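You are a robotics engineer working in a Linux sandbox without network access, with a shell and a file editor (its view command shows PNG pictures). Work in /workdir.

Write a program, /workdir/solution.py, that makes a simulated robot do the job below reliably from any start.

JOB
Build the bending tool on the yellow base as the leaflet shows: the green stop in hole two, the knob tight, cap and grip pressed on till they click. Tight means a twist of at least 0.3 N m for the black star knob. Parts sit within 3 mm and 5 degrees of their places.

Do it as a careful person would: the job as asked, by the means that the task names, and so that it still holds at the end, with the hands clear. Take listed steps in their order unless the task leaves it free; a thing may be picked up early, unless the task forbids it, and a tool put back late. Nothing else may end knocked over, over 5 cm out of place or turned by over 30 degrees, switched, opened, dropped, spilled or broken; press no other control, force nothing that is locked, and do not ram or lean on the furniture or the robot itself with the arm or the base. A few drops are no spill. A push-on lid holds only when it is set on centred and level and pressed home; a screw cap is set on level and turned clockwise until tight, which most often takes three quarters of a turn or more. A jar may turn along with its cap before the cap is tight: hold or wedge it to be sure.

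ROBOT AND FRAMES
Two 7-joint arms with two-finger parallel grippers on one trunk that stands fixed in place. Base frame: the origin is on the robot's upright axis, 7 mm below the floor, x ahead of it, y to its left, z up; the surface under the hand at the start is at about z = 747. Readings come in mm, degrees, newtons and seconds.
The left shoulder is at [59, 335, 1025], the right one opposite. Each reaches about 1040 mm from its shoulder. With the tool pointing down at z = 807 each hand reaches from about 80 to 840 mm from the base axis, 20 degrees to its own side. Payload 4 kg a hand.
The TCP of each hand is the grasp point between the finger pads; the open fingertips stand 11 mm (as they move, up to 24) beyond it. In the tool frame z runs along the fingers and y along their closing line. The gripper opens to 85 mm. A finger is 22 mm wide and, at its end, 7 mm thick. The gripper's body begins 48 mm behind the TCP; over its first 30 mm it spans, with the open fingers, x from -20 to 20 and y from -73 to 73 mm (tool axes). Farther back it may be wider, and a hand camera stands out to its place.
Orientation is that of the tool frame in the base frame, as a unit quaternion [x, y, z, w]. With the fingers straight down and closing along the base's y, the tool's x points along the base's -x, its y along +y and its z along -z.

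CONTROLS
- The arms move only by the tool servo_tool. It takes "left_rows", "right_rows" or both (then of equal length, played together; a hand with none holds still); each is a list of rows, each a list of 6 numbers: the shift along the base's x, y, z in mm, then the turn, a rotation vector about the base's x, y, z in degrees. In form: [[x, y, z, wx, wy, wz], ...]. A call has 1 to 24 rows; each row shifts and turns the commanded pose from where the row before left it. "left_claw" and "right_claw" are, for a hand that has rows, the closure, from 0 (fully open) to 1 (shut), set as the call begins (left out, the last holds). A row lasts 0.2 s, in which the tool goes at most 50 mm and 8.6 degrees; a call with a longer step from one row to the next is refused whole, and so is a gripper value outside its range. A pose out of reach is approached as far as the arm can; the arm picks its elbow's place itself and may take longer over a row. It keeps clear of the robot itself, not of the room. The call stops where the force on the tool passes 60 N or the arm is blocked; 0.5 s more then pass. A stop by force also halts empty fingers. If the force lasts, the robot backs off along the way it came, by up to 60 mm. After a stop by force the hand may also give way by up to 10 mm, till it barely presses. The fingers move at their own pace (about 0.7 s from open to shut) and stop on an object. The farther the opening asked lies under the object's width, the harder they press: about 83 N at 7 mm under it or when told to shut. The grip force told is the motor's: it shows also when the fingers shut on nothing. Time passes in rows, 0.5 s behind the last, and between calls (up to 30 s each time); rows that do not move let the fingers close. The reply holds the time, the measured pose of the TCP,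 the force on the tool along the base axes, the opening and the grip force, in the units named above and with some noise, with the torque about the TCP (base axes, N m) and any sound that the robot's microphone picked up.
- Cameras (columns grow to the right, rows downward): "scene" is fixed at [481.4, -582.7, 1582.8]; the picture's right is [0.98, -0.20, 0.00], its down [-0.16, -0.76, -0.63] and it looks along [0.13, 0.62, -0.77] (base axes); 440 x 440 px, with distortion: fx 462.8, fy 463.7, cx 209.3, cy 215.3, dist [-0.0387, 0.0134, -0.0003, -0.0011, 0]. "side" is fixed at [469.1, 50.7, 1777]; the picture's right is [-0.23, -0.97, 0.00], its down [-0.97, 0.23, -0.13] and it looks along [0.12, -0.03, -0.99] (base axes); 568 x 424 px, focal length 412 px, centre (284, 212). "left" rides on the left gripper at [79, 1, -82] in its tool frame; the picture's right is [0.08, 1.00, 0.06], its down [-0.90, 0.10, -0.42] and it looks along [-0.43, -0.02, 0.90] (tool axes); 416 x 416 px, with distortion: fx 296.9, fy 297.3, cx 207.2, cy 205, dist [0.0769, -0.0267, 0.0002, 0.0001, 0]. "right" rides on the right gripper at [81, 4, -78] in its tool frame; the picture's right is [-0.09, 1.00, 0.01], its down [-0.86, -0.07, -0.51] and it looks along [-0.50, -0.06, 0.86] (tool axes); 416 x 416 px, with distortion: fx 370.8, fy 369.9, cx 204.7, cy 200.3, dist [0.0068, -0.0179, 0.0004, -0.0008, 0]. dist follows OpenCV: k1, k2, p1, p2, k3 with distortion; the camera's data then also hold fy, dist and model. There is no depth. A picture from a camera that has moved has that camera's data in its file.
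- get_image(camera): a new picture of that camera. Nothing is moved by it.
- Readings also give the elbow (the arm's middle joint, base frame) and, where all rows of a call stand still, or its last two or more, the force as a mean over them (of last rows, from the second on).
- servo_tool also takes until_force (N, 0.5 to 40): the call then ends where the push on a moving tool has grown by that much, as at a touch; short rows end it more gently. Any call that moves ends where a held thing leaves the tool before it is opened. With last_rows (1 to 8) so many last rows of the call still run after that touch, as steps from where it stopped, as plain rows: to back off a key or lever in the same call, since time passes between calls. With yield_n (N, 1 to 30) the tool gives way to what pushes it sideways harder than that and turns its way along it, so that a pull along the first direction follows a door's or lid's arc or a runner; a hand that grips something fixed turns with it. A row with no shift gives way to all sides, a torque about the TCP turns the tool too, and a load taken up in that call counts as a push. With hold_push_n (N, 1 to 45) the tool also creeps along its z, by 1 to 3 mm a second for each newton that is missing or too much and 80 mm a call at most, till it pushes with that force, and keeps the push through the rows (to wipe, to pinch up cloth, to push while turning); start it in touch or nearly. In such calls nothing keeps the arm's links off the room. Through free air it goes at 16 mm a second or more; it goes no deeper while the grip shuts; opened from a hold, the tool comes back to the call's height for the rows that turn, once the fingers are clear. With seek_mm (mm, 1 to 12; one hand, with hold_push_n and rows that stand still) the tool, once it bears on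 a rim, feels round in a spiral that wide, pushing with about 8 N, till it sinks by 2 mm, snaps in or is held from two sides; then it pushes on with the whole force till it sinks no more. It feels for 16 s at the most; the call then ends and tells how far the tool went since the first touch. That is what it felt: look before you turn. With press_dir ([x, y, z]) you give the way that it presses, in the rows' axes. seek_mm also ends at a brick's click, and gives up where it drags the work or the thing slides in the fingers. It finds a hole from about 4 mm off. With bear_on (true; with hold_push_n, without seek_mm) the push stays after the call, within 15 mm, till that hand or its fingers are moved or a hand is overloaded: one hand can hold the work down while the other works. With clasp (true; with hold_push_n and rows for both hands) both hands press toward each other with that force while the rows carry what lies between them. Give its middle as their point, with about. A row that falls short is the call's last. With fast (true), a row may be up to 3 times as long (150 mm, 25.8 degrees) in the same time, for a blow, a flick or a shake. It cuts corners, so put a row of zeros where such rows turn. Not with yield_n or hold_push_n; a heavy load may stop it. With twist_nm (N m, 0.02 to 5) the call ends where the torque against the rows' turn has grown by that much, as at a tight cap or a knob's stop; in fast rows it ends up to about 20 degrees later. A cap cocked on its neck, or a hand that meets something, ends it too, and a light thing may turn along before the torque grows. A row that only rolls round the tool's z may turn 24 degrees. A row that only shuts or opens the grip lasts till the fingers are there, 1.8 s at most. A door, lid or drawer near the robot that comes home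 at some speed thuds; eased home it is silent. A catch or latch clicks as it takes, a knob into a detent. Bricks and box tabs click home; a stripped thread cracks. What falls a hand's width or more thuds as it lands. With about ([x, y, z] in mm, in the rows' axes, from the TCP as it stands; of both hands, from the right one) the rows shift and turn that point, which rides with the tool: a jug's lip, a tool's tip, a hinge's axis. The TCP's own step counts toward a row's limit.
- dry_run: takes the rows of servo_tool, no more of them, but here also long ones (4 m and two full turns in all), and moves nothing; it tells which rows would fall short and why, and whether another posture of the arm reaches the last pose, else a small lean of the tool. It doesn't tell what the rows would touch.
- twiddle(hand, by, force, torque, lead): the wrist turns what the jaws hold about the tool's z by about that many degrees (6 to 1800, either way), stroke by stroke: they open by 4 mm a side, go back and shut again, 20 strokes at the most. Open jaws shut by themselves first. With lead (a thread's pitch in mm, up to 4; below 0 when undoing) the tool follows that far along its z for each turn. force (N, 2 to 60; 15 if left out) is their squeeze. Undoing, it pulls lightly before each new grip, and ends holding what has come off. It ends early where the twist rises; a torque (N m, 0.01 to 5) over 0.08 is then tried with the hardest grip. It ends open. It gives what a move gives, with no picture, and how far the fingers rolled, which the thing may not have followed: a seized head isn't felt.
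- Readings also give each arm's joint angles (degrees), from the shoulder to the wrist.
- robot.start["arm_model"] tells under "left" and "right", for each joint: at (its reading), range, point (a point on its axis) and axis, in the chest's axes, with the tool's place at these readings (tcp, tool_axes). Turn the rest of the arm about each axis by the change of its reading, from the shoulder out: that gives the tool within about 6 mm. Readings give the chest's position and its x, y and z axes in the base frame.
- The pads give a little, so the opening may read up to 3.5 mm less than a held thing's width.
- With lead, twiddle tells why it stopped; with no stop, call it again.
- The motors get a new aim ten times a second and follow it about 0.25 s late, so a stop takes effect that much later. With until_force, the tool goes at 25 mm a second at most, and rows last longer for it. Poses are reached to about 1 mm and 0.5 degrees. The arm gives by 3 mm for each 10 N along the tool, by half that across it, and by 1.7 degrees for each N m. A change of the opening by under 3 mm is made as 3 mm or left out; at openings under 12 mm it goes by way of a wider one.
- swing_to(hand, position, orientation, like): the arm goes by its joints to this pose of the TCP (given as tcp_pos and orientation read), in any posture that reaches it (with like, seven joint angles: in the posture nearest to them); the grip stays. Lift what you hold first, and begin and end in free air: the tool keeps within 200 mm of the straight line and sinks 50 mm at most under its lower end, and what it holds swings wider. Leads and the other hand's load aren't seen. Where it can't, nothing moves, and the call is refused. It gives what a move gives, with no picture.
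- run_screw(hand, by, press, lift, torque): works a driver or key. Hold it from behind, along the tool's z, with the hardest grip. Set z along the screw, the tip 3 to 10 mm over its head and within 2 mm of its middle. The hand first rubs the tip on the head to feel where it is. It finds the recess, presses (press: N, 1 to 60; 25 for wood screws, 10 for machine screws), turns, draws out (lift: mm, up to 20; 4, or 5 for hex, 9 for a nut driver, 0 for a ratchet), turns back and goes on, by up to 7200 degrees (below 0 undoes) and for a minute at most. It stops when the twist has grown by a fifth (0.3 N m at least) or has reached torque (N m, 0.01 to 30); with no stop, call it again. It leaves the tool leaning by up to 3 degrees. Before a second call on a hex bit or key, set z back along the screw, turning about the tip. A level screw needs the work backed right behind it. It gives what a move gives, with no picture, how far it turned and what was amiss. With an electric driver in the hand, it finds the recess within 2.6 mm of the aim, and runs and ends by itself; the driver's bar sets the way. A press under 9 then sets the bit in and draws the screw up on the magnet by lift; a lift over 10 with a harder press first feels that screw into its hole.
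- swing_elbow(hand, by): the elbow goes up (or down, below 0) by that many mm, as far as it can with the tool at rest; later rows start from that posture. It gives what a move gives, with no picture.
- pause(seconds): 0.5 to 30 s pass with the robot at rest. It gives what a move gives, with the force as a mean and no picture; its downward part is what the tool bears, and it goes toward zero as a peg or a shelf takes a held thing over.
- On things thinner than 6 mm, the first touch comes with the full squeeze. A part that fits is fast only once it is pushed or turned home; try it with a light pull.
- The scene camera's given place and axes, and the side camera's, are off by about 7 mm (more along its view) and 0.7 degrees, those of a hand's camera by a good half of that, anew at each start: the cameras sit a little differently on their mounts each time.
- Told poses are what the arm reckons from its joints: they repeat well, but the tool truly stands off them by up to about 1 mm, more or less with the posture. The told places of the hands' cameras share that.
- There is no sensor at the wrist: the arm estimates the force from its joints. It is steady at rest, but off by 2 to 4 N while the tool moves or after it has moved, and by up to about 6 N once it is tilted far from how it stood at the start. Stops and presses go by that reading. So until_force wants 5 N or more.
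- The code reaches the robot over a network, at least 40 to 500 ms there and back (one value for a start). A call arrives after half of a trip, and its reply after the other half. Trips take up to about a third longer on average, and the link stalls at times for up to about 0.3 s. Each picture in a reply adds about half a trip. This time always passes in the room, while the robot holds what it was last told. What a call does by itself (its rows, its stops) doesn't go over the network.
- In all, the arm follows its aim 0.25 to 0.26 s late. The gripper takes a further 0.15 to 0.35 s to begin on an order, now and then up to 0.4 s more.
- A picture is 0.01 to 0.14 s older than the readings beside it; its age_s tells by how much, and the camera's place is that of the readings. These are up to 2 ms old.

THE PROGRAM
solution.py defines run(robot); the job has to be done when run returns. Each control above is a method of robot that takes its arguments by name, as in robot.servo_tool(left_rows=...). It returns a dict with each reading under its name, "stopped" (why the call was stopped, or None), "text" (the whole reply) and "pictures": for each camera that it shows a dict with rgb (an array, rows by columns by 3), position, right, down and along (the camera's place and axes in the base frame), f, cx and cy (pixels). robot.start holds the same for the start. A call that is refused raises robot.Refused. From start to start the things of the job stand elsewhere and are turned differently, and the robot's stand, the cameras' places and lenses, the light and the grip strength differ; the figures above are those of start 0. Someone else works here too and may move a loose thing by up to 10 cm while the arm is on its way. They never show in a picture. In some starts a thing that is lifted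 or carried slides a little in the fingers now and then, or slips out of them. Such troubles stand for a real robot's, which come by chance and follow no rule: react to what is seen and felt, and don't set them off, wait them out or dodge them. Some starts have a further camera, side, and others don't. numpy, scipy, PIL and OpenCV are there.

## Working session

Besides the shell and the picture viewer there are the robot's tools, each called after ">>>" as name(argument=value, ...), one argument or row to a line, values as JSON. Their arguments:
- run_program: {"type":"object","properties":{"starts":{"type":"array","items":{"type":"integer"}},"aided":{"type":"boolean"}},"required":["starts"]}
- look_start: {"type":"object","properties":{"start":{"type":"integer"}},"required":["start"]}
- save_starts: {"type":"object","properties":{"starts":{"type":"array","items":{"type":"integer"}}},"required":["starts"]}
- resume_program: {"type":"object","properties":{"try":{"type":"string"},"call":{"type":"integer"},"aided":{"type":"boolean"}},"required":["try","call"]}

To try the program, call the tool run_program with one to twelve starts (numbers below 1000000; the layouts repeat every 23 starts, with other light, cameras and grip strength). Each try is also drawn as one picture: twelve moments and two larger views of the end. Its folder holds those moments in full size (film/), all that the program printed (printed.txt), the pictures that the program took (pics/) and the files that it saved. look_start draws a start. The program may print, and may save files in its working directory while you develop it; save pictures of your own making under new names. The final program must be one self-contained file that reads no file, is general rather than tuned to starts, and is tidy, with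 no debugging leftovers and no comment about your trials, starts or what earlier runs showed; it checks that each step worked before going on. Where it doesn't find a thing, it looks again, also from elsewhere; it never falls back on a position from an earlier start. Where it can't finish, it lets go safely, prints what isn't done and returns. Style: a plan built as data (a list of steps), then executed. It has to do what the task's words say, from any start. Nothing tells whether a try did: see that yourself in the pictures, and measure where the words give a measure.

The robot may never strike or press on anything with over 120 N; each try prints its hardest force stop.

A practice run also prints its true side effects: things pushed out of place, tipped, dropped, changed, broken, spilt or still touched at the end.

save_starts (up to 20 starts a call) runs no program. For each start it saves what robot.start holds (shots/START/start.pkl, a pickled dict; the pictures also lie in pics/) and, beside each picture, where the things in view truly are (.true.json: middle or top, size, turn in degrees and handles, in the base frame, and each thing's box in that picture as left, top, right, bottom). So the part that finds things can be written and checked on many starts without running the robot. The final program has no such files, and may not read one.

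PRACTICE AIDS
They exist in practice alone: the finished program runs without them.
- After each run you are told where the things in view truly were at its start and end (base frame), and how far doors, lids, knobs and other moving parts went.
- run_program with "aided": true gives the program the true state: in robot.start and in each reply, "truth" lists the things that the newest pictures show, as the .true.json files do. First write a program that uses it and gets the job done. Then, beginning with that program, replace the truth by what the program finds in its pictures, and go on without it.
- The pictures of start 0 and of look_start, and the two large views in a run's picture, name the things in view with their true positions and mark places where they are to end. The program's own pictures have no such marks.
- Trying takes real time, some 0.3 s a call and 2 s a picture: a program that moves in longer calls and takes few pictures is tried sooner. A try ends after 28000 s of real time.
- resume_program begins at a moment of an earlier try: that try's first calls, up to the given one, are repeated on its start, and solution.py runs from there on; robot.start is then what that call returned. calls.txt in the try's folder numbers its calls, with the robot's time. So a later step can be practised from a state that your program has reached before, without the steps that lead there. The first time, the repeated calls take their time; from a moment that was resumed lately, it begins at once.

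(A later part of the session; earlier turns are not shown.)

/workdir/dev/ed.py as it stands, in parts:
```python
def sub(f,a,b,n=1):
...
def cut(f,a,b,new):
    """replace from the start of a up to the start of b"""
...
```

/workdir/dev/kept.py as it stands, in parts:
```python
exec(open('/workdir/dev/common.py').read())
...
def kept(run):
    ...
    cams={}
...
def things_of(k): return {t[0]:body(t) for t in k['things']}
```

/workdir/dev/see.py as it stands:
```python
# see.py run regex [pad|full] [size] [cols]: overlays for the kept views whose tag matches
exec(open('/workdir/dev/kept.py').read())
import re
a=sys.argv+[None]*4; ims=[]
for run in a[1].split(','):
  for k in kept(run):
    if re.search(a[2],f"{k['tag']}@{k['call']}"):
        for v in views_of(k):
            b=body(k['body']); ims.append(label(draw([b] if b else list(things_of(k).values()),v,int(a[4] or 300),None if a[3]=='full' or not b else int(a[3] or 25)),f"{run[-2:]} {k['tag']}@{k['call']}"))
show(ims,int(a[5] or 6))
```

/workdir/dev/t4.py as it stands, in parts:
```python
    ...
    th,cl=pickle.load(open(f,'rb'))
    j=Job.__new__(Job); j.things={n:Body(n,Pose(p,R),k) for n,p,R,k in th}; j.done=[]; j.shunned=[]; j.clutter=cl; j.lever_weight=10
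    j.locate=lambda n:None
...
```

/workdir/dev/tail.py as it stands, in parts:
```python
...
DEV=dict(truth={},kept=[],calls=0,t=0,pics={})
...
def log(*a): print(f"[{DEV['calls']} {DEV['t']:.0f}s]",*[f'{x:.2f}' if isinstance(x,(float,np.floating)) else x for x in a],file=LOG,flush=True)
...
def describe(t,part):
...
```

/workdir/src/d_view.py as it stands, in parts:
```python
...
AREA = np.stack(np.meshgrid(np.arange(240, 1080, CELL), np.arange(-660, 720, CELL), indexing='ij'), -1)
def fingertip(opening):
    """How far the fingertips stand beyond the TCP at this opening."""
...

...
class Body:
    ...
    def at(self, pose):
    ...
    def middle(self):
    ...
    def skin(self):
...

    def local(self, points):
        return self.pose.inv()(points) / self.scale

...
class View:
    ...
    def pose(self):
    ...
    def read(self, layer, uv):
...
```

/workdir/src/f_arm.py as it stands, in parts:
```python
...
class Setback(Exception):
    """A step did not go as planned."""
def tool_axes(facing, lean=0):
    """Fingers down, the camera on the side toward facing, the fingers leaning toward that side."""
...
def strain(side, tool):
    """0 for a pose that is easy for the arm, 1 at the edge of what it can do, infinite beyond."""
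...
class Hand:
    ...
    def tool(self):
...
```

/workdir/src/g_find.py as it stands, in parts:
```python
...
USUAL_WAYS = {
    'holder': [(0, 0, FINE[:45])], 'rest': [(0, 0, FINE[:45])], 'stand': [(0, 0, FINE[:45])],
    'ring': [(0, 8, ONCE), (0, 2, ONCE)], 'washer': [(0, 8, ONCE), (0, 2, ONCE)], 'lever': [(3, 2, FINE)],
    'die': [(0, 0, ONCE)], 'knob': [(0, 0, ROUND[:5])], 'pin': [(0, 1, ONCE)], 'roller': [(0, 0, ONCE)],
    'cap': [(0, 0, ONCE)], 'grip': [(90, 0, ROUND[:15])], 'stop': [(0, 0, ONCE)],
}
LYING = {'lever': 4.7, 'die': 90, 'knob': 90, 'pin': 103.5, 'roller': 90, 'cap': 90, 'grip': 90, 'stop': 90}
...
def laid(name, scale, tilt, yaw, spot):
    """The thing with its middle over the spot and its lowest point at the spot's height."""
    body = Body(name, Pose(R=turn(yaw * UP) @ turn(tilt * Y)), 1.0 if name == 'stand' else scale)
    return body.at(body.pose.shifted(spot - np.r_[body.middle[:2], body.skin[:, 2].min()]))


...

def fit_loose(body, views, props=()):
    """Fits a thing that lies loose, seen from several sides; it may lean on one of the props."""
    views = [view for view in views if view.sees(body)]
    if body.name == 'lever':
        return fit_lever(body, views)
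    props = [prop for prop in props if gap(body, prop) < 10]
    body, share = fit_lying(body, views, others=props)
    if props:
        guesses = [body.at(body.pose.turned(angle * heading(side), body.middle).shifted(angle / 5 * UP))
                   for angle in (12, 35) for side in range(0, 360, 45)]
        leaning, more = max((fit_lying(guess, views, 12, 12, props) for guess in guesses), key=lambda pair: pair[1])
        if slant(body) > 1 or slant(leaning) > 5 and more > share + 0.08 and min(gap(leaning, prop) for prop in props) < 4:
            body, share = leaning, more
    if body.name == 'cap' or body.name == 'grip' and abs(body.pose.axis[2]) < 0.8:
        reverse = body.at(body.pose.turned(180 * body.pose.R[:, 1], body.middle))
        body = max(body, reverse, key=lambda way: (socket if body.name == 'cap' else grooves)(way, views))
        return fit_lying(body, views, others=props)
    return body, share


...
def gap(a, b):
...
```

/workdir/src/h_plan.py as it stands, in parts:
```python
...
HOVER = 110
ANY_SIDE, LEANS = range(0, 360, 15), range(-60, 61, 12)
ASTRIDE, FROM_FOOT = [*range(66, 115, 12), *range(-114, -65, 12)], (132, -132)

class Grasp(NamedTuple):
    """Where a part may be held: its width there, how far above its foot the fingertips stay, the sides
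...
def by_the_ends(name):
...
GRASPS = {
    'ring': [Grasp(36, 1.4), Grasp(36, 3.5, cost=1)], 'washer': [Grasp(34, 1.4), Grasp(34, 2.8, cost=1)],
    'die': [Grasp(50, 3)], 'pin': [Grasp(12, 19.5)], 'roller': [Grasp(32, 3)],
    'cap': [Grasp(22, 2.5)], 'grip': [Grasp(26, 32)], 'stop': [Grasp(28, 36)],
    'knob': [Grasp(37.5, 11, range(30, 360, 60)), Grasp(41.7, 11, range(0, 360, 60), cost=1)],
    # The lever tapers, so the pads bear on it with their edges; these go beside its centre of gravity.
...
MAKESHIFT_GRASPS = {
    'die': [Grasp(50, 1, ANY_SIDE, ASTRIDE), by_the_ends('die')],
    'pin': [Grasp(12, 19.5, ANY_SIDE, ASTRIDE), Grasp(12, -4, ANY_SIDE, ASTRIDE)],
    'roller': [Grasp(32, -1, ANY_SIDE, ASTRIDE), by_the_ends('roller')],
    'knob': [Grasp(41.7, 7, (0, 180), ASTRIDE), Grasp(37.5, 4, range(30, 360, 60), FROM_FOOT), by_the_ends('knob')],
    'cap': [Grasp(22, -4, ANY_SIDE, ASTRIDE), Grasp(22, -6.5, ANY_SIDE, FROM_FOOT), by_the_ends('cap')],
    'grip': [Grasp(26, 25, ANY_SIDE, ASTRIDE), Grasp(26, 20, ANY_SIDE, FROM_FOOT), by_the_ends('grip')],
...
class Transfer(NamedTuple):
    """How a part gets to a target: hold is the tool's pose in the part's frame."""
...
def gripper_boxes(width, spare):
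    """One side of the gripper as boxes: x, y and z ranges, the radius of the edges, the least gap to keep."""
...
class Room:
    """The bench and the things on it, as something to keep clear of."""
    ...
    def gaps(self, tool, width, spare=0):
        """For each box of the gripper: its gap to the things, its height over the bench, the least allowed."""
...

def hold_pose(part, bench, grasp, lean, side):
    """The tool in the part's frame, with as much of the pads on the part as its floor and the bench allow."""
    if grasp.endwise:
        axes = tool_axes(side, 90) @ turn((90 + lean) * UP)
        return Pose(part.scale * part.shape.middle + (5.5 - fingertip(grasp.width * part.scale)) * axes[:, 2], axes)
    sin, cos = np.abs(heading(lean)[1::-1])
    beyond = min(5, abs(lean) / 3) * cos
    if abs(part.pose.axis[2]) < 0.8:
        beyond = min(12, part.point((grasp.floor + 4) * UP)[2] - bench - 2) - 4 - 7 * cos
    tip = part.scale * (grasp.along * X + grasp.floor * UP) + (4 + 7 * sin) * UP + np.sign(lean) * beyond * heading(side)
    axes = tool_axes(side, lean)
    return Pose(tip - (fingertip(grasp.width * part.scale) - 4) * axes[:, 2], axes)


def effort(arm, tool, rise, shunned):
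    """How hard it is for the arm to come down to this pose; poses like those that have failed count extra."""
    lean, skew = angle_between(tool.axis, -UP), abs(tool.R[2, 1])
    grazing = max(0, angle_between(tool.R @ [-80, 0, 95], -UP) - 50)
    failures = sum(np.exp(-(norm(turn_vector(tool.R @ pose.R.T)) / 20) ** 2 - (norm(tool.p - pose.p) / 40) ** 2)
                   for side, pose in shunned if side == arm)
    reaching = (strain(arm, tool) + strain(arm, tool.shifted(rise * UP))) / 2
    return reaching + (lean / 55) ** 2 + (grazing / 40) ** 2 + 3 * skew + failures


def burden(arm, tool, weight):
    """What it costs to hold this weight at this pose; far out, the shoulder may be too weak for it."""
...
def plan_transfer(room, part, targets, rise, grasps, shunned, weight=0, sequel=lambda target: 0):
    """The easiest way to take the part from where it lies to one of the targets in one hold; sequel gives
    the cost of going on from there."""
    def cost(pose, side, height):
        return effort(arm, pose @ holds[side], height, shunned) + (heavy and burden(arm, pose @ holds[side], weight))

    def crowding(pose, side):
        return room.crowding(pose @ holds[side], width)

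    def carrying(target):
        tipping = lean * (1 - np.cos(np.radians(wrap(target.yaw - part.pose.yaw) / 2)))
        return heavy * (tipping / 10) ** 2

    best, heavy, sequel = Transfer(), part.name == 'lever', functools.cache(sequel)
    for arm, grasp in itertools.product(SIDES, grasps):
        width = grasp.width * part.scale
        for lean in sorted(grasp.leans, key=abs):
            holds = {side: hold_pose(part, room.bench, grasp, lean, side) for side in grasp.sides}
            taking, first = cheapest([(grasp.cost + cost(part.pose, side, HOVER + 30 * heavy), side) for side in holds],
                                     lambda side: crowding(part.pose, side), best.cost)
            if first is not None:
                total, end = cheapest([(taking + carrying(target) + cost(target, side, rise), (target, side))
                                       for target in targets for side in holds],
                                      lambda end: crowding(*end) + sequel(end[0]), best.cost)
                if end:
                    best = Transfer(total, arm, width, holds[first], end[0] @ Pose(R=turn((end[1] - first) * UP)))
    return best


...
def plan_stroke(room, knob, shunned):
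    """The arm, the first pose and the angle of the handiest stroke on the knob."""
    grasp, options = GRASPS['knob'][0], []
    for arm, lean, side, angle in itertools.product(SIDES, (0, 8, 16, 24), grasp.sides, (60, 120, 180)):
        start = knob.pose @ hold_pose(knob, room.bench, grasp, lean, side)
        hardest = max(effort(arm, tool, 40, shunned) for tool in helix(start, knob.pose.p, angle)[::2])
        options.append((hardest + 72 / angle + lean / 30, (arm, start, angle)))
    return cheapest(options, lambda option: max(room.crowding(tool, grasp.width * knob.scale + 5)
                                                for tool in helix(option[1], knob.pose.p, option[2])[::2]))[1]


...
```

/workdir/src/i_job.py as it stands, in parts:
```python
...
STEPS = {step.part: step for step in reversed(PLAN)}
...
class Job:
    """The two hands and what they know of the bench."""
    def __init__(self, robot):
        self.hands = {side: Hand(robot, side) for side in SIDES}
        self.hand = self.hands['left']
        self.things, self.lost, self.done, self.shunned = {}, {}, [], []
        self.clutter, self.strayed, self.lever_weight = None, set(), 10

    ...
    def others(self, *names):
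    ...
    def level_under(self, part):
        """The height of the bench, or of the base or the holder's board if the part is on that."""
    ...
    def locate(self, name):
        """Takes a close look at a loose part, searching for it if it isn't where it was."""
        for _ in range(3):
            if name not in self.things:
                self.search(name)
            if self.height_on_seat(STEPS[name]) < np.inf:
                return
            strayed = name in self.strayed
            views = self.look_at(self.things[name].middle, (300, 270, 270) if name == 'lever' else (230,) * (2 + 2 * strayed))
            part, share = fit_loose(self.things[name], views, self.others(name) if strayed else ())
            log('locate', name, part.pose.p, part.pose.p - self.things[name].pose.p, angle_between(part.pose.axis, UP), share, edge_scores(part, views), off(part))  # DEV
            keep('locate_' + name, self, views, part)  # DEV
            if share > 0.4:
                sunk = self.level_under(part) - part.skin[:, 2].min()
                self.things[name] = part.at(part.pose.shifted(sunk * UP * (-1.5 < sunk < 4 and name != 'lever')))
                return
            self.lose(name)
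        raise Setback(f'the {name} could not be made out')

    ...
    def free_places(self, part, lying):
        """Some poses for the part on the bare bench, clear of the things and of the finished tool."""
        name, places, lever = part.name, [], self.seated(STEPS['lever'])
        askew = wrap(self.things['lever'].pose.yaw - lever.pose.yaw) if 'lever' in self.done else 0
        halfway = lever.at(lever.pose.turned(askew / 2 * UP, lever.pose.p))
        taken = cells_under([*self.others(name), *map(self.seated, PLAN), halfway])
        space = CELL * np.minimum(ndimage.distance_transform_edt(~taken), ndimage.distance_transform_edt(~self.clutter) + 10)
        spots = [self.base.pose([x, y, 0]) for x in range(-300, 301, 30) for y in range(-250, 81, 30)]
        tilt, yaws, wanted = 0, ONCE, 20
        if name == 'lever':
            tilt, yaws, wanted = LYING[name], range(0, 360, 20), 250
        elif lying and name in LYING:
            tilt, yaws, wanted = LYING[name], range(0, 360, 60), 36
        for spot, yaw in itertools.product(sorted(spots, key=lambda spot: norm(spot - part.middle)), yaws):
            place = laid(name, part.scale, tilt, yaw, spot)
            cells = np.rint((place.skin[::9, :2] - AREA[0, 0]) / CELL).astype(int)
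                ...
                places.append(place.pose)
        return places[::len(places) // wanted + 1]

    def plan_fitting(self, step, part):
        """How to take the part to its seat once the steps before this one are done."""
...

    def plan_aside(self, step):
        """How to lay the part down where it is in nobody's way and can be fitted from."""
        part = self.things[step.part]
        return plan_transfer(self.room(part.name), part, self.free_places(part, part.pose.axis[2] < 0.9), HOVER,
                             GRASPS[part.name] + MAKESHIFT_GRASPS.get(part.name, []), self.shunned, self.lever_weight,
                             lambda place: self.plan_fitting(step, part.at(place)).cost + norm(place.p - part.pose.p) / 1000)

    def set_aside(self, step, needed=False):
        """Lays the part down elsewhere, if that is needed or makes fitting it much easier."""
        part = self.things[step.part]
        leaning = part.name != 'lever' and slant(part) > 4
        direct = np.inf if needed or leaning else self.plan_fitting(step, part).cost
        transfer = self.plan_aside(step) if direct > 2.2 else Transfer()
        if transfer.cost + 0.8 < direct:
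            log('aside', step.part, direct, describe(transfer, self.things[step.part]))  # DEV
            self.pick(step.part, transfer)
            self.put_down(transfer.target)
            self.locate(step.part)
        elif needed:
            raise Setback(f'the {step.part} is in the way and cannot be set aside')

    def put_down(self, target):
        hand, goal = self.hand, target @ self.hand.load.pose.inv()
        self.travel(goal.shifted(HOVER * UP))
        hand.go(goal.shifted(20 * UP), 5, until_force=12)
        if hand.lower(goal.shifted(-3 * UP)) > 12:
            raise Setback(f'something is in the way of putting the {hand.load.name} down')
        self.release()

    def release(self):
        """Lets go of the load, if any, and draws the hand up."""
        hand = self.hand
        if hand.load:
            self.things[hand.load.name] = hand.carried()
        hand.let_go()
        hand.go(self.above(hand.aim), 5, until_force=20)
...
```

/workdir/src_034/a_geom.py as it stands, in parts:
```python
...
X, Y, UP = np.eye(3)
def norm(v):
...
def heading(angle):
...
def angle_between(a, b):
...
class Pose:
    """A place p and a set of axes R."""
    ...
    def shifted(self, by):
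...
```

```bash
cd /workdir && export OMP_NUM_THREADS=1; python - <<'E'
exec(open('/workdir/dev/ed.py').read())
J='src/i_job.py'; H='src/h_plan.py'; F='src/f_arm.py'
sub(J,"None, set(), 10","None, set(), 6.5")
sub('dev/t4.py',"j.lever_weight=10","j.lever_weight=6.5")
sub(H,"""    def cost(pose, side, height):
        return effort(arm, pose @ holds[side], height, shunned) + (heavy and burden(arm, pose @ holds[side], weight))
""","""    def cost(pose, side, height, load):
        return effort(arm, pose @ holds[side], height, shunned) + (heavy and burden(arm, pose @ holds[side], load))
""")
sub(H,"HOVER + 30 * heavy), side)","HOVER + 30 * heavy, weight), side)")
sub(H,"cost(target, side, rise), (target","cost(target, side, rise, max(weight, 12)), (target")
sub(H,"""    reaching = (strain(arm, tool) + strain(arm, tool.shifted(rise * UP))) / 2
""","""    strains = strain(arm, tool), strain(arm, tool.shifted(rise * UP))
    reaching = sum(strains) / 2 + (max(0, max(strains) - 0.7) / 0.2) ** 2
""")
E
(L=1 python dev/t4.py $(seq 0 17) > /tmp/t4a 2>&1 &  L=1 python dev/t4.py 18 19 20 21 22 23 27 28 34 35 36 > /tmp/t4b 2>&1; wait); cat /tmp/t4a /tmp/t4b | sed -E 's/ring [^|]*\| //; s/\| \(push.*//' | cut -c1-200; for s in 22 36; do W=170 ./lg 035_start$s 0 9999 | grep -A7 -E "INJECT.*pin" | grep -E "INJ|found|locate|SETB"; W=170 ./lg 035_start$s 0 9999 | grep -E "(found|locate) pin" | sed -n 3,5p; done
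```

```text
0 lever r 2.4/10 | [27, 30] askew -60 
1 lever r 1.7/10 | [31, 30] askew -45 
2 lever r 0.9/10 | [29, 31] askew 0 
3 lever l 1.1/0 | [33, 31] askew 0 
4 aside l 5.1/32 [36, 24] strain 0.0 0.6 w11 turn -20 | lever l 1.3/20 | [22, 30] askew 0 
5 aside r 9.0/24 [37, 21] strain 0.2 1.0 w12 turn 1 | lever r 1.7/10 | [25, 30] askew -30 
6 aside r 3.7/24 [35, 29] strain 0.0 0.2 w11 turn 6 | lever r 1.1/20 | [32, 31] askew 0 
7 aside r 2.9/24 [35, 29] strain 0.0 0.3 w12 turn -7 | lever r 0.4/10 | [33, 31] askew 0 
8 lever r 1.6/30 | [35, 30] askew 0 
9 aside r 0.9/5 [32, 29] strain 0.0 0.0 w36 turn -136 | lever l 0.8/10 | [25, 30] askew 0 
10 aside r 2.2/5 [32, 25] strain 0.0 0.1 w34 turn 126 | lever l 2.0/10 | [31, 30] askew -75 
11 aside r 2.6/24 [34, 27] strain 0.0 0.3 w12 turn 13 | lever r 0.5/10 | [31, 31] askew 0 
12 lever r 1.1/0 | [30, 30] askew 0 
13 lever r 1.9/30 | [35, 28] askew 0 
14 lever r 2.1/30 | [36, 29] askew 0 
15 lever l 3.4/30 | [36, 31] askew 0 
16 lever r 2.1/30 | [36, 30] askew 0 
17 lever r 2.0/20 | [33, 30] askew -30 
18 aside r 2.3/24 [34, 27] strain 0.0 0.3 w13 turn 1 | lever r 0.1/0 | [33, 29] askew 0 
19 aside r 2.4/24 [34, 29] strain 0.0 0.1 w12 turn 26 | lever r 0.3/10 | [33, 31] askew 0 
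20 lever r 1.1/20 | [35, 28] askew 0 
21 aside r 2.3/24 [33, 27] strain 0.0 0.2 w13 turn 15 | lever r 0.1/0 | [32, 30] askew 0 
22 lever r 1.0/30 | [34, 28] askew 0 
23 lever r 2.3/10 | [28, 30] askew -60 
27 aside l 6.3/24 [37, 20] strain 0.2 0.7 w11 turn -20 | lever l 1.4/10 | [19, 31] askew 0 
28 aside r 8.9/24 [37, 21] strain 0.2 1.0 w12 turn 1 | lever r 1.6/10 | [25, 30] askew -30 
34 aside r 2.8/24 [34, 23] strain 0.0 0.7 w12 turn 13 | lever r 0.5/10 | [27, 31] askew 0 
35 aside r 3.5/17 [34, 28] strain 0.0 0.1 w11 turn -5 | lever r 1.7/10 | [31, 30] askew -45 
36 aside r 3.8/22 [35, 20] strain 0.3 0.0 w12 turn -62 | lever r 0.3/0 | [22, 30] askew 0 
685 INJECT drop pin [726.3 82.3 966.]
685 SETBACK injected 
817 found pin [610.19 -550.1 744.] 0.00 0.18 err [-132.8 -621.1 13.2] tilt 104
837 locate pin [607.78 -549.82 746.13] [-2.41 0.28 2.12] 0.00 0.23 [0.17] err [-135.2 -620.8 15.4] tilt 104
964 found pin [610.43 -550.14 744.26] 0.00 0.19 err [-132.6 -621.1 13.5] tilt 104
977 locate pin [607.61 -549.8 747.44] [-2.82 0.35 3.18] 0.00 0.21 [0.17] err [-135.4 -620.8 16.7] tilt 104
843 INJECT drop pin [675.7 154.6 968.5]
843 SETBACK injected 
862 found pin [710.27 241.41 762.62] 103.50 0.33 err [0.5 -0.1 -0.7] tilt 104
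884 locate pin [710.13 241.13 763.04] [-0.14 -0.28 0.42] 103.50 0.50 [0.39] err [0.4 -0.4 -0.2] tilt 104
884 locate pin [710.13 241.13 763.04] [-0.14 -0.28 0.42] 103.50 0.50 [0.39] err [0.4 -0.4 -0.2] tilt 104
916 locate pin [710.33 241.37 762.6] [0.2 0.24 -0.71] 103.50 0.52 [0.41] err [0.5 -0.1 -0.7] tilt 104
948 locate pin [710.33 241.28 762.99] [0.01 -0.08 -0.33] 103.50 0.52 [0.43] err [0.5 -0.2 -0.3] tilt 104
```

```bash
cd /workdir && export OMP_NUM_THREADS=1; f(){ echo "# $1"; W=175 ./lg 035_start$1 0 9999 | grep -A$3 -m1 -E "INJECT.*$2" | grep -E "INJECT|found|locate|SETB|fit |aside|inspect" | awk '!/SETBACK injected/' | head -$4; }; f 25 knob 60 9; f 28 knob 60 7; f 27 cap 40 6; f 31 cap 40 6; f 32 cap 60 7
```

```text
# 25
463 INJECT flip 0 knob left cost 3.64 pick yaw -146 slant 36 [560. 33. 77. 39. -75.] place [507. -241. 756.] yaw -0 slant 54 [604. 22. 87. 64. 130.]
502 found knob [506.11 -241.19 756.82] 90.00 0.53 err [-0. 1. -0.2] tilt 90
516 locate knob [506.19 -241.27 757.18] [0.08 -0.08 0.36] 90.00 0.63 [0.57] err [0.1 0.8 0.2] tilt 90
516 INJECT flip 1 knob none
534 locate knob [506.05 -241.4 756.97] [-0.14 -0.13 0.6] 90.00 0.64 [0.58] err [-0.1 0.7 -0.] tilt 90
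534 fit knob left cost 3.42 pick yaw -1 slant 54 [601. 22. 87. 63. 130.] place [595. 71. 821.] yaw -144 slant 36 [541. 44. 62. 61. -60.]
573 inspect knob [0.19 0.95 -4.05] 8.52 0.00 0.25 err [38.9 122. 69.4] tilt 180
573 SETBACK the knob does not sit where a hand can turn it 
587 inspect knob [0.74 -0.53 -1.22] -5.70 0.00 0.22 err [39.5 120.5 72.2] tilt 180
# 28
600 INJECT flip 0 knob left cost 4.31 pick yaw -171 slant 24 [710. 16. 37. 62. -119.] place [474. -290. 758.] yaw -0 slant 66 [647. 12. 91. 75. 132.]
618 SETBACK the left hand was stopped (stopped in row 24 (left hand): the held thing left the tool) 
640 found knob [462.52 -255.11 764.37] 180.00 0.60 err [-0.5 -0.1 -0.1] tilt 180
654 locate knob [462.34 -255.05 764.91] [-0.19 0.07 0.54] 180.00 0.71 [0.79] err [-0.7 -0. 0.5] tilt 180
661 SETBACK neither hand can take the knob to its seat 
679 locate knob [462.39 -254.95 764.97] [0.05 0.09 0.97] 180.00 0.74 [0.79] err [-0.6 0. 0.5] tilt 180
686 SETBACK neither hand can take the knob to its seat 
# 27
1051 INJECT drop cap [642.6 -10. 880.8]
1069 found cap [646.95 -95.51 753.58] 180.00 0.71 err [-1.1 -0.5 1.] tilt 180
1089 locate cap [647.2 -95.45 752.92] [0.25 0.06 -0.65] 180.00 0.67 [0.84] err [-0.8 -0.4 0.3] tilt 180
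1096 SETBACK neither hand can take the cap to its seat 
1121 locate cap [647.32 -95.33 753.] [0.12 0.12 0.44] 180.00 0.68 [0.84] err [-0.7 -0.3 0.4] tilt 180
1128 SETBACK neither hand can take the cap to its seat 
# 31
875 INJECT drop cap [548.1 -237. 867.3]
893 found cap [534.88 -219.23 756.57] 180.00 0.69 err [-13.1 18.8 -44.9] tilt 0
915 locate cap [534.92 -218.81 756.92] [0.04 0.42 0.34] 180.00 0.71 [0.83] err [-13.1 19.2 -44.6] tilt 0
922 SETBACK neither hand can take the cap to its seat 
947 locate cap [535.02 -218.97 756.79] [0.1 -0.16 0.45] 180.00 0.70 [0.83] err [-13. 19. -44.7] tilt 0
954 SETBACK neither hand can take the cap to its seat 
# 32
996 INJECT flip 0 cap right cost 2.76 pick yaw 166 slant 60 [665. 13. 22. 99. 143.] place [470. 18. 756.] yaw 120 slant 30 [600. 31. 43. 73. 38.]
1033 found cap [463.7 21.14 755.95] 90.00 0.61 err [-0.8 0.1 -0.] tilt 90
1048 locate cap [463.94 21.03 756.38] [0.24 -0.11 0.42] 90.00 0.66 [0.65] err [-0.6 0. 0.4] tilt 90
1048 INJECT flip 1 cap right cost 2.19 pick yaw -60 slant 42 [543. 33. 34. 51. -53.] place [366. 466. 759.] yaw 105 slant 48 [678. 15. 41. 35. 83.]
1083 SETBACK the right hand was stopped (out of reach) 
1100 inspect cap [3.92 -2. -1.16] -1.16 0.90 0.32 err [252.6 -331.9 71.7] tilt 180
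1157 found cap [366.53 465.29 760.46] 180.00 0.77 err [-0.5 0.3 1.5] tilt 180
```

```bash
cd /workdir && export OMP_NUM_THREADS=1; W=150 ./lg 035_start25 535 572 'parked|sight'; python dev/see.py 035_start25,035_start27,035_start32 'shut_knob@54|hold_knob@55|locate_knob@516|locate_cap@1089|locate_cap@1048' 22 200 8
```

```text
539 track 45 [0.65 0.3 -0.] -6.22 0.57 err [0.6 1. -0.6] tilt 90
542 track 15 [-0.03 -0.09 -0.] -0.97 0.55 err [0.5 1. -0.6] tilt 90
546 shut 0.34 38.90 38.68 72.8 [0.36 1.11 0.] 0.48 err [0.9 1.1 -1.6] tilt 90
550 hold -0.05 [-0. -0.01 -0.] 0.54 38.90 0.20 err [-1.1 -0.8 1.] tilt 90
553 hold 0.09 [-0. -0.01 -0.] 0.43 38.10 -0.50 err [-1.3 0.7 1.6] tilt 1
554 hover [0.45 -0.04 -0.21] [0.08 -0.08 0.15]
556 hold 0.06 [-0. -0.01 -0.] 0.44 38.10 0.10 err [-1.7 -0.3 1.7] tilt 1
557 hover [-0.1 -0.16 0.03] [0.07 -0.05 -0.23]
559 hold 0.05 [-0. -0.01 -0.] 0.41 38.10 1.70 err [-1.5 -0.4 2.1] tilt 1
560 hover [-0.41 -0.21 -0.45] [0.07 -0.05 -0.23]
561 poke 0 3.41 [0.35 -0.12 3.41] [2.2 -2.6 -0.9]
```

View /workdir/pics/m.png

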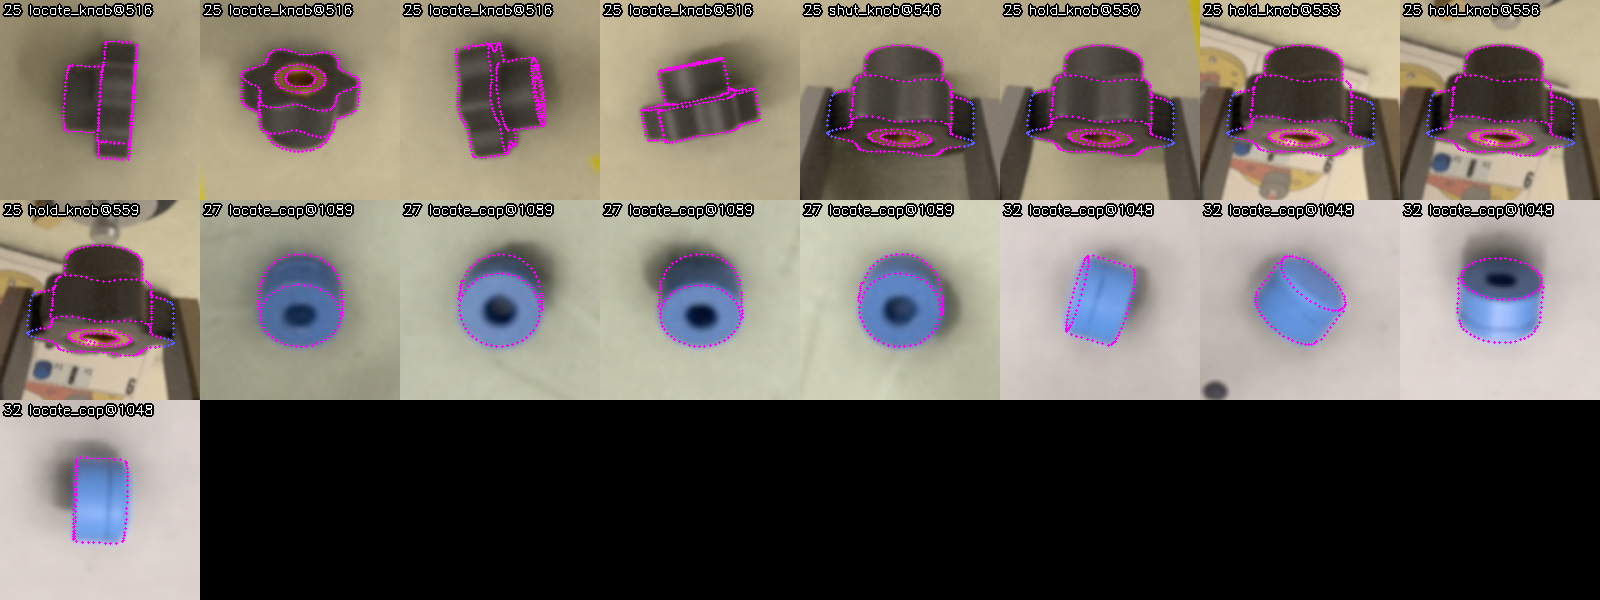

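```bash
cd /workdir && export OMP_NUM_THREADS=1; python - <<'E'
exec(open('/workdir/dev/ed.py').read())
J='src/i_job.py'; H='src/h_plan.py'; G='src/g_find.py'
sub(H,"""'knob': [Grasp(41.7, 7, (0, 180), ASTRIDE), Grasp(37.5, 4, range(30, 360, 60), FROM_FOOT), by_the_ends('knob')],""",
"""'knob': [Grasp(41.7, 7, LOBES, ASTRIDE), Grasp(37.5, 2.5, NOTCHES, FROM_FOOT),
             Grasp(41.7, 2.5, LOBES, FROM_FOOT, cost=1), by_the_ends('knob')],""")
sub(H,"Grasp(37.5, 11, range(30, 360, 60)), Grasp(41.7, 11, range(0, 360, 60), cost=1)","Grasp(37.5, 11, NOTCHES), Grasp(41.7, 11, LOBES, cost=1)")
sub(H,"ASTRIDE, FROM_FOOT =","LOBES, NOTCHES = range(0, 360, 60), range(30, 360, 60)\nASTRIDE, FROM_FOOT =")
sub(H,"Grasp(22, -6.5, ANY_SIDE, FROM_FOOT)","Grasp(22, -7.5, ANY_SIDE, FROM_FOOT)")
sub(G,"def fit_loose(",'''def tumbled(part):
    """Whether the part lies otherwise than it usually does."""
    tilt = angle_between(part.pose.axis, UP)
    return part.name != 'lever' and min(tilt, abs(tilt - USUAL_WAYS[part.name][0][0])) > 4


def fit_loose(''')
cut(J,"    def plan_aside","    def put_down",'''    def plan_aside(self, step):
        """How to lay the part down where it is in nobody's way and can be fitted from, or else stood up."""
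        def sequel(place):
            moved = part.at(place)
            if not tumbled(moved):
                return self.plan_fitting(step, moved).cost
            upright = Pose([*moved.middle[:2], room.bench])
            return 2 + plan_transfer(room, moved, [upright], HOVER, grasps, self.shunned).cost

        part, room = self.things[step.part], self.room(step.part)
        grasps = GRASPS[part.name] + MAKESHIFT_GRASPS.get(part.name, [])
        ways = {part.name == 'grip', part.name == 'grip' or tumbled(part) and part.name in LYING}
        places = [place for lying in ways for place in self.free_places(part, lying)]
        return plan_transfer(room, part, places, HOVER, grasps, self.shunned, self.lever_weight,
                             lambda place: sequel(place) + norm(place.p - part.pose.p) / 1000)

    def set_aside(self, step, needed=False):
        """Lays the part down elsewhere, if that is needed, if it has tumbled, or if that makes fitting it much easier."""
        for _ in range(3):
            part = self.things[step.part]
            direct = np.inf if needed or tumbled(part) else self.plan_fitting(step, part).cost
            transfer = self.plan_aside(step) if direct > 2.2 else Transfer()
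            if transfer.cost + 0.8 >= direct:
                break
            log('aside', step.part, direct, describe(transfer, part))  # DEV
            self.pick(step.part, transfer)
            self.put_down(transfer.target)
            self.locate(step.part)
            needed = False
            if not tumbled(self.things[step.part]):
                break
        if needed:
            raise Setback(f'the {step.part} is in the way and cannot be set aside')

''')
E
cat > dev/t5.py <<'E'
# t5.py RUN CALL ...: plans for the part of the first locate at/after that call
exec(open('/workdir/dev/kept.py').read()); exec(open('/workdir/dev/tail.py').read())
def job_at(run,call):
    K=kept(run); m=[k for k in K if k['tag']=='mark'][0]; k=[k for k in K if k['tag'].startswith('locate') and k['call']>=call][0]
    j=Job.__new__(Job); j.things=things_of(k); j.done=k['done']; j.shunned=[]; j.lever_weight=6.5; j.clutter=np.unpackbits(m['clutter'])[:AREA[...,0].size].reshape(AREA.shape[:2])>0
    return j,k['body'][0]
for run,call in zip(sys.argv[1::2],sys.argv[2::2]):
    j,n=job_at(run,int(call)); t0=time.time(); p=j.things[n]
    if n!='lever': j.things[n]=p.at(p.pose.shifted((j.level_under(p)-p.skin[:,2].min())*UP))
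    j.locate=lambda n:None; j.put_down=lambda t:None
    def pick(n,t): j.things[n]=j.things[n].at(t.target); print(f'    w {t.width:.0f} -> tilt {angle_between(t.target.axis,UP):.0f}')
    j.pick=pick; print(run,n); j.set_aside(STEPS[n])
    print('  fit',describe(j.plan_fitting(STEPS[n],j.things[n]),j.things[n])[:20],f'{time.time()-t0:.0f}s')
E
python dev/t5.py 035_start36 884 035_start28 654 035_start27 1089 034_start12 1000 > /tmp/a & python dev/t5.py 035_start31 915 035_start25 516 035_start25 600 035_start32 1170 > /tmp/b; wait; cat /tmp/a /tmp/b | sed -E 's/ +/ /g; s/\[0 0s\]//' | cut -c1-170
```

```text
035_start36 pin
 fit none 46s
035_start28 knob
 aside knob inf left cost 10.08 pick yaw -13 slant 48 [566. 28. 91. 52. 127.] place [396. -35. 758.] yaw -120 slant 42 [598. 27. 46. 83. -28.]
 w 43 -> tilt 90
 aside knob inf left cost 3.09 pick yaw 60 slant 24 [478. 44. 16. 34. 78.] place [ 461. -290. 739.] yaw -120 slant 66 [ 676. 8. 58. 66. -122.]
 w 43 -> tilt 0
 fit right cost 0.29 pick 31s
035_start27 cap
 fit none 27s
034_start12 roller
 aside roller inf right cost 5.26 pick yaw 125 slant 0 [602. 35. 18. 56. 81.] place [427. 124. 754.] yaw 30 slant 0 [588. 37. 19. 54. -33.]
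 w 19 -> tilt 90
 aside roller inf right cost 2.56 pick yaw -60 slant 30 [550. 36. 23. 42. -77.] place [432. 116. 739.] yaw 150 slant 60 [698. 7. 34. 96. 129.]
 w 30 -> tilt 0
 fit right cost 0.13 pick 71s
035_start31 cap
 fit none 26s
035_start25 knob
 aside knob inf left cost 2.90 pick yaw 179 slant 24 [647. 26. 45. 56. -94.] place [ 463. -214. 739.] yaw -120 slant 66 [ 639. 13. 58. 66. -131.]
 w 39 -> tilt 0
 fit left cost 0.11 pick 22s
035_start25 knob
 aside knob inf left cost 12.81 pick yaw 29 slant 48 [580. 26. 73. 68. 136.] place [385. 191. 756.] yaw -120 slant 42 [394. 41. 63. 61. -7.]
 w 39 -> tilt 90
 aside knob inf left cost 4.01 pick yaw 60 slant 42 [451. 39. 23. 51. 35.] place [ 496. -241. 739.] yaw -120 slant 48 [ 669. 17. 38. 61. -108.]
 w 39 -> tilt 0
 fit left cost 0.18 pick 33s
035_start32 cap
 fit none 20s
```

```bash
cd /workdir && export OMP_NUM_THREADS=1; cat > /tmp/d.py <<'E'
import sys; sys.argv=sys.argv[:1]
exec(open('/workdir/dev/t5.py').read())
for run,call in (('035_start27',1089),('035_start36',884)):
    j,n=job_at(run,call); p=j.things[n]; p=p.at(p.pose.shifted((j.level_under(p)-p.skin[:,2].min())*UP)); room=j.room(n); print(n,p.scale,[o.name for o in j.others(n) if gap(p,o)<40])
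    spot=np.r_[450,-200,room.bench]; room=Room([j.base],room.bench)
    for tilt in (180,LYING[n],0):
        q=laid(n,p.scale,tilt,0,spot)
        for g in GRASPS[n]+MAKESHIFT_GRASPS[n]:
            out=[]
            for lean in g.leans:
                best=max((float(np.min(room.gaps(q.pose@hold_pose(q,room.bench,g,lean,s),g.width*q.scale,5)[1]+1-gripper_boxes(10,0)[:,7])),s) for s in (0,180))
                if best[0]>-3: out.append(f'{lean}:{best[0]:.1f}')
            print(' ',tilt,g.width,g.floor,*out)
E
python /tmp/d.py
```

```text
cap 0.9451180623776821 []
  180 22 2.5
  180 22 -4
  180 22 -7.5 -132:1.4
  180 14.0 0
  90 22 2.5 -60:1.5 -48:1.5 -36:1.5 -24:-0.8 48:1.5 60:1.5
  90 22 -4 66:1.5 78:1.7 90:1.8 102:1.7 114:1.5 -114:1.5 -102:1.7 -90:1.8 -78:1.7 -66:1.5
  90 22 -7.5 132:1.5 -132:1.5
  90 14.0 0 0:4.7 180:4.7
  0 22 2.5 -48:-2.9 -36:1.8 -24:1.9 -12:2.0 0:2.2 12:2.0 24:1.9 36:1.8 48:1.8 60:1.9
  0 22 -4
  0 22 -7.5
  0 14.0 0
pin 0.9624972515209831 []
  180 12 19.5
  180 12 19.5 -114:2.9
  180 12 -4 -114:25.6 -102:1.0
  103.5 12 19.5 -60:-1.3 -48:-0.9 60:-1.3
  103.5 12 19.5 66:-1.5 78:-1.6 90:-1.6 102:1.5 114:1.7 -114:1.7 -102:1.5 -90:-1.6 -78:-1.6 -66:-1.5
  103.5 12 -4 66:-1.2 78:-1.4 90:-1.3 102:1.7 114:2.0 -114:2.0 -102:1.7 -90:-1.3 -78:-1.4 -66:-1.2
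  0 12 19.5 -48:13.7 -36:18.3 -24:18.3 -12:18.4 0:18.6 12:18.4 24:18.3 36:18.3 48:18.2 60:18.3
  0 12 19.5 66:16.0
  0 12 -4
```

```bash
cd /workdir && export OMP_NUM_THREADS=1; python - <<'E'
exec(open('/workdir/dev/ed.py').read())
J='src/i_job.py'; H='src/h_plan.py'; G='src/g_find.py'
cut(H,"    beyond = min(5, abs(lean) / 3) * cos","def effort","""    tip = part.scale * (grasp.along * X + grasp.floor * UP) + (4 + 7 * sin) * UP
    beyond, tilt = min(5, abs(lean) / 3) * cos, angle_between(part.pose.axis, UP)
    if 37 < tilt < 143:
        beyond = min(12, part.pose(tip)[2] - part.bottom - 2) - 4 - 7 * abs(heading(abs(lean) - tilt)[1])
    axes = tool_axes(side, lean)
    return Pose(tip + np.sign(lean) * beyond * heading(side) - (fingertip(grasp.width * part.scale) - 4) * axes[:, 2], axes)


""")
sub(H,"def hold_pose(part, bench, grasp","def hold_pose(part, grasp")
sub(H,"hold_pose(part, room.bench, grasp","hold_pose(part, grasp")
sub(H,"hold_pose(knob, room.bench, grasp","hold_pose(knob, grasp")
sub('src/d_view.py',"    def local(self","""    @functools.cached_property
    def bottom(self):
        return self.skin[:, 2].min()

    def local(self""")
sub(J,"self.level_under(part) - part.skin[:, 2].min()","self.level_under(part) - part.bottom")
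sub(G,"body.skin[:, 2].min()]))","body.bottom]))")
sub(J,"LYING[name], range(0, 360, 60), 36","LYING[name], range(0, 360, 30), 50")
sub(J,"        return places[::len(places) // wanted + 1]","        return list(np.random.default_rng(len(self.shunned)).permutation(places)[:wanted])")
sub(H,"[*range(66, 115, 12), *range(-114, -65, 12)], (132, -132)","[*range(66, 115, 12), *range(-114, -65, 12)], (132, -132, 144, -144)")
E
python dev/t5.py 035_start36 884 035_start28 654 035_start27 1089 > /tmp/a & python dev/t5.py 035_start31 915 035_start25 600 035_start32 1170 > /tmp/b; wait; cat /tmp/a /tmp/b | sed -E 's/ +/ /g; s/\[0 0s\]//' | cut -c1-170
```

```text
035_start36 pin
 aside pin inf left cost 5.51 pick yaw 62 slant 2 [665. 27. 15. 67. 77.] place [533. 318. 763.] yaw -90 slant 1 [478. 47. 26. 41. -64.]
 w 12 -> tilt 104
 aside pin inf left cost 3.51 pick yaw -90 slant 37 [534. 36. 50. 71. -28.] place [519. 54. 749.] yaw -135 slant 66 [ 687. 8. 34. 101. -134.]
 w 12 -> tilt 0
 fit right cost 0.11 pick 142s
035_start28 knob
 aside knob inf left cost 9.63 pick yaw 167 slant 36 [591. 30. 70. 46. -75.] place [ 521. -271. 758.] yaw -90 slant 54 [ 586. 24. 80. 30. -129.]
 w 43 -> tilt 90
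 aside knob inf right cost 3.58 pick yaw -90 slant 24 [471. 44. 14. 37. -69.] place [ 551. -280. 739.] yaw 120 slant 66 [683. 7. 28. 103. 140.]
 w 43 -> tilt 0
 fit right cost 0.15 pick 48s
035_start27 cap
 fit none 44s
035_start31 cap
 fit none 42s
035_start25 knob
 aside knob inf left cost 10.95 pick yaw 29 slant 48 [580. 26. 73. 68. 136.] place [ 359. -143. 756.] yaw -120 slant 42 [687. 16. 42. 98. -36.]
 w 39 -> tilt 90
 aside knob inf left cost 3.08 pick yaw 60 slant 24 [512. 41. 15. 33. 90.] place [ 406. -250. 739.] yaw -120 slant 66 [ 610. 16. 65. 60. -136.]
 w 39 -> tilt 0
 fit left cost 0.11 pick 58s
035_start32 cap
 fit none 47s
```

```bash
cd /workdir && ls && wc -l src/*.py && cat build.sh
```

```text
__pycache__
basepos.py
build.sh
dev
lg
lib0.py
lib1.py
mont.py
pics
runs
shots
sm
solution.py
src
src_034
src_v1
start0
truth.py
   88 src/a_geom.py
  100 src/b_shape.py
   44 src/c_parts.py
  180 src/d_view.py
   85 src/e_fit.py
  196 src/f_arm.py
  288 src/g_find.py
  252 src/h_plan.py
  716 src/i_job.py
 1949 total
#!/bin/sh
# build.sh [extra.py]: concatenates the sources (and an optional development tail) into solution.py
cd /workdir && cat src/*.py $1 > solution.py && python -m py_compile solution.py
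```

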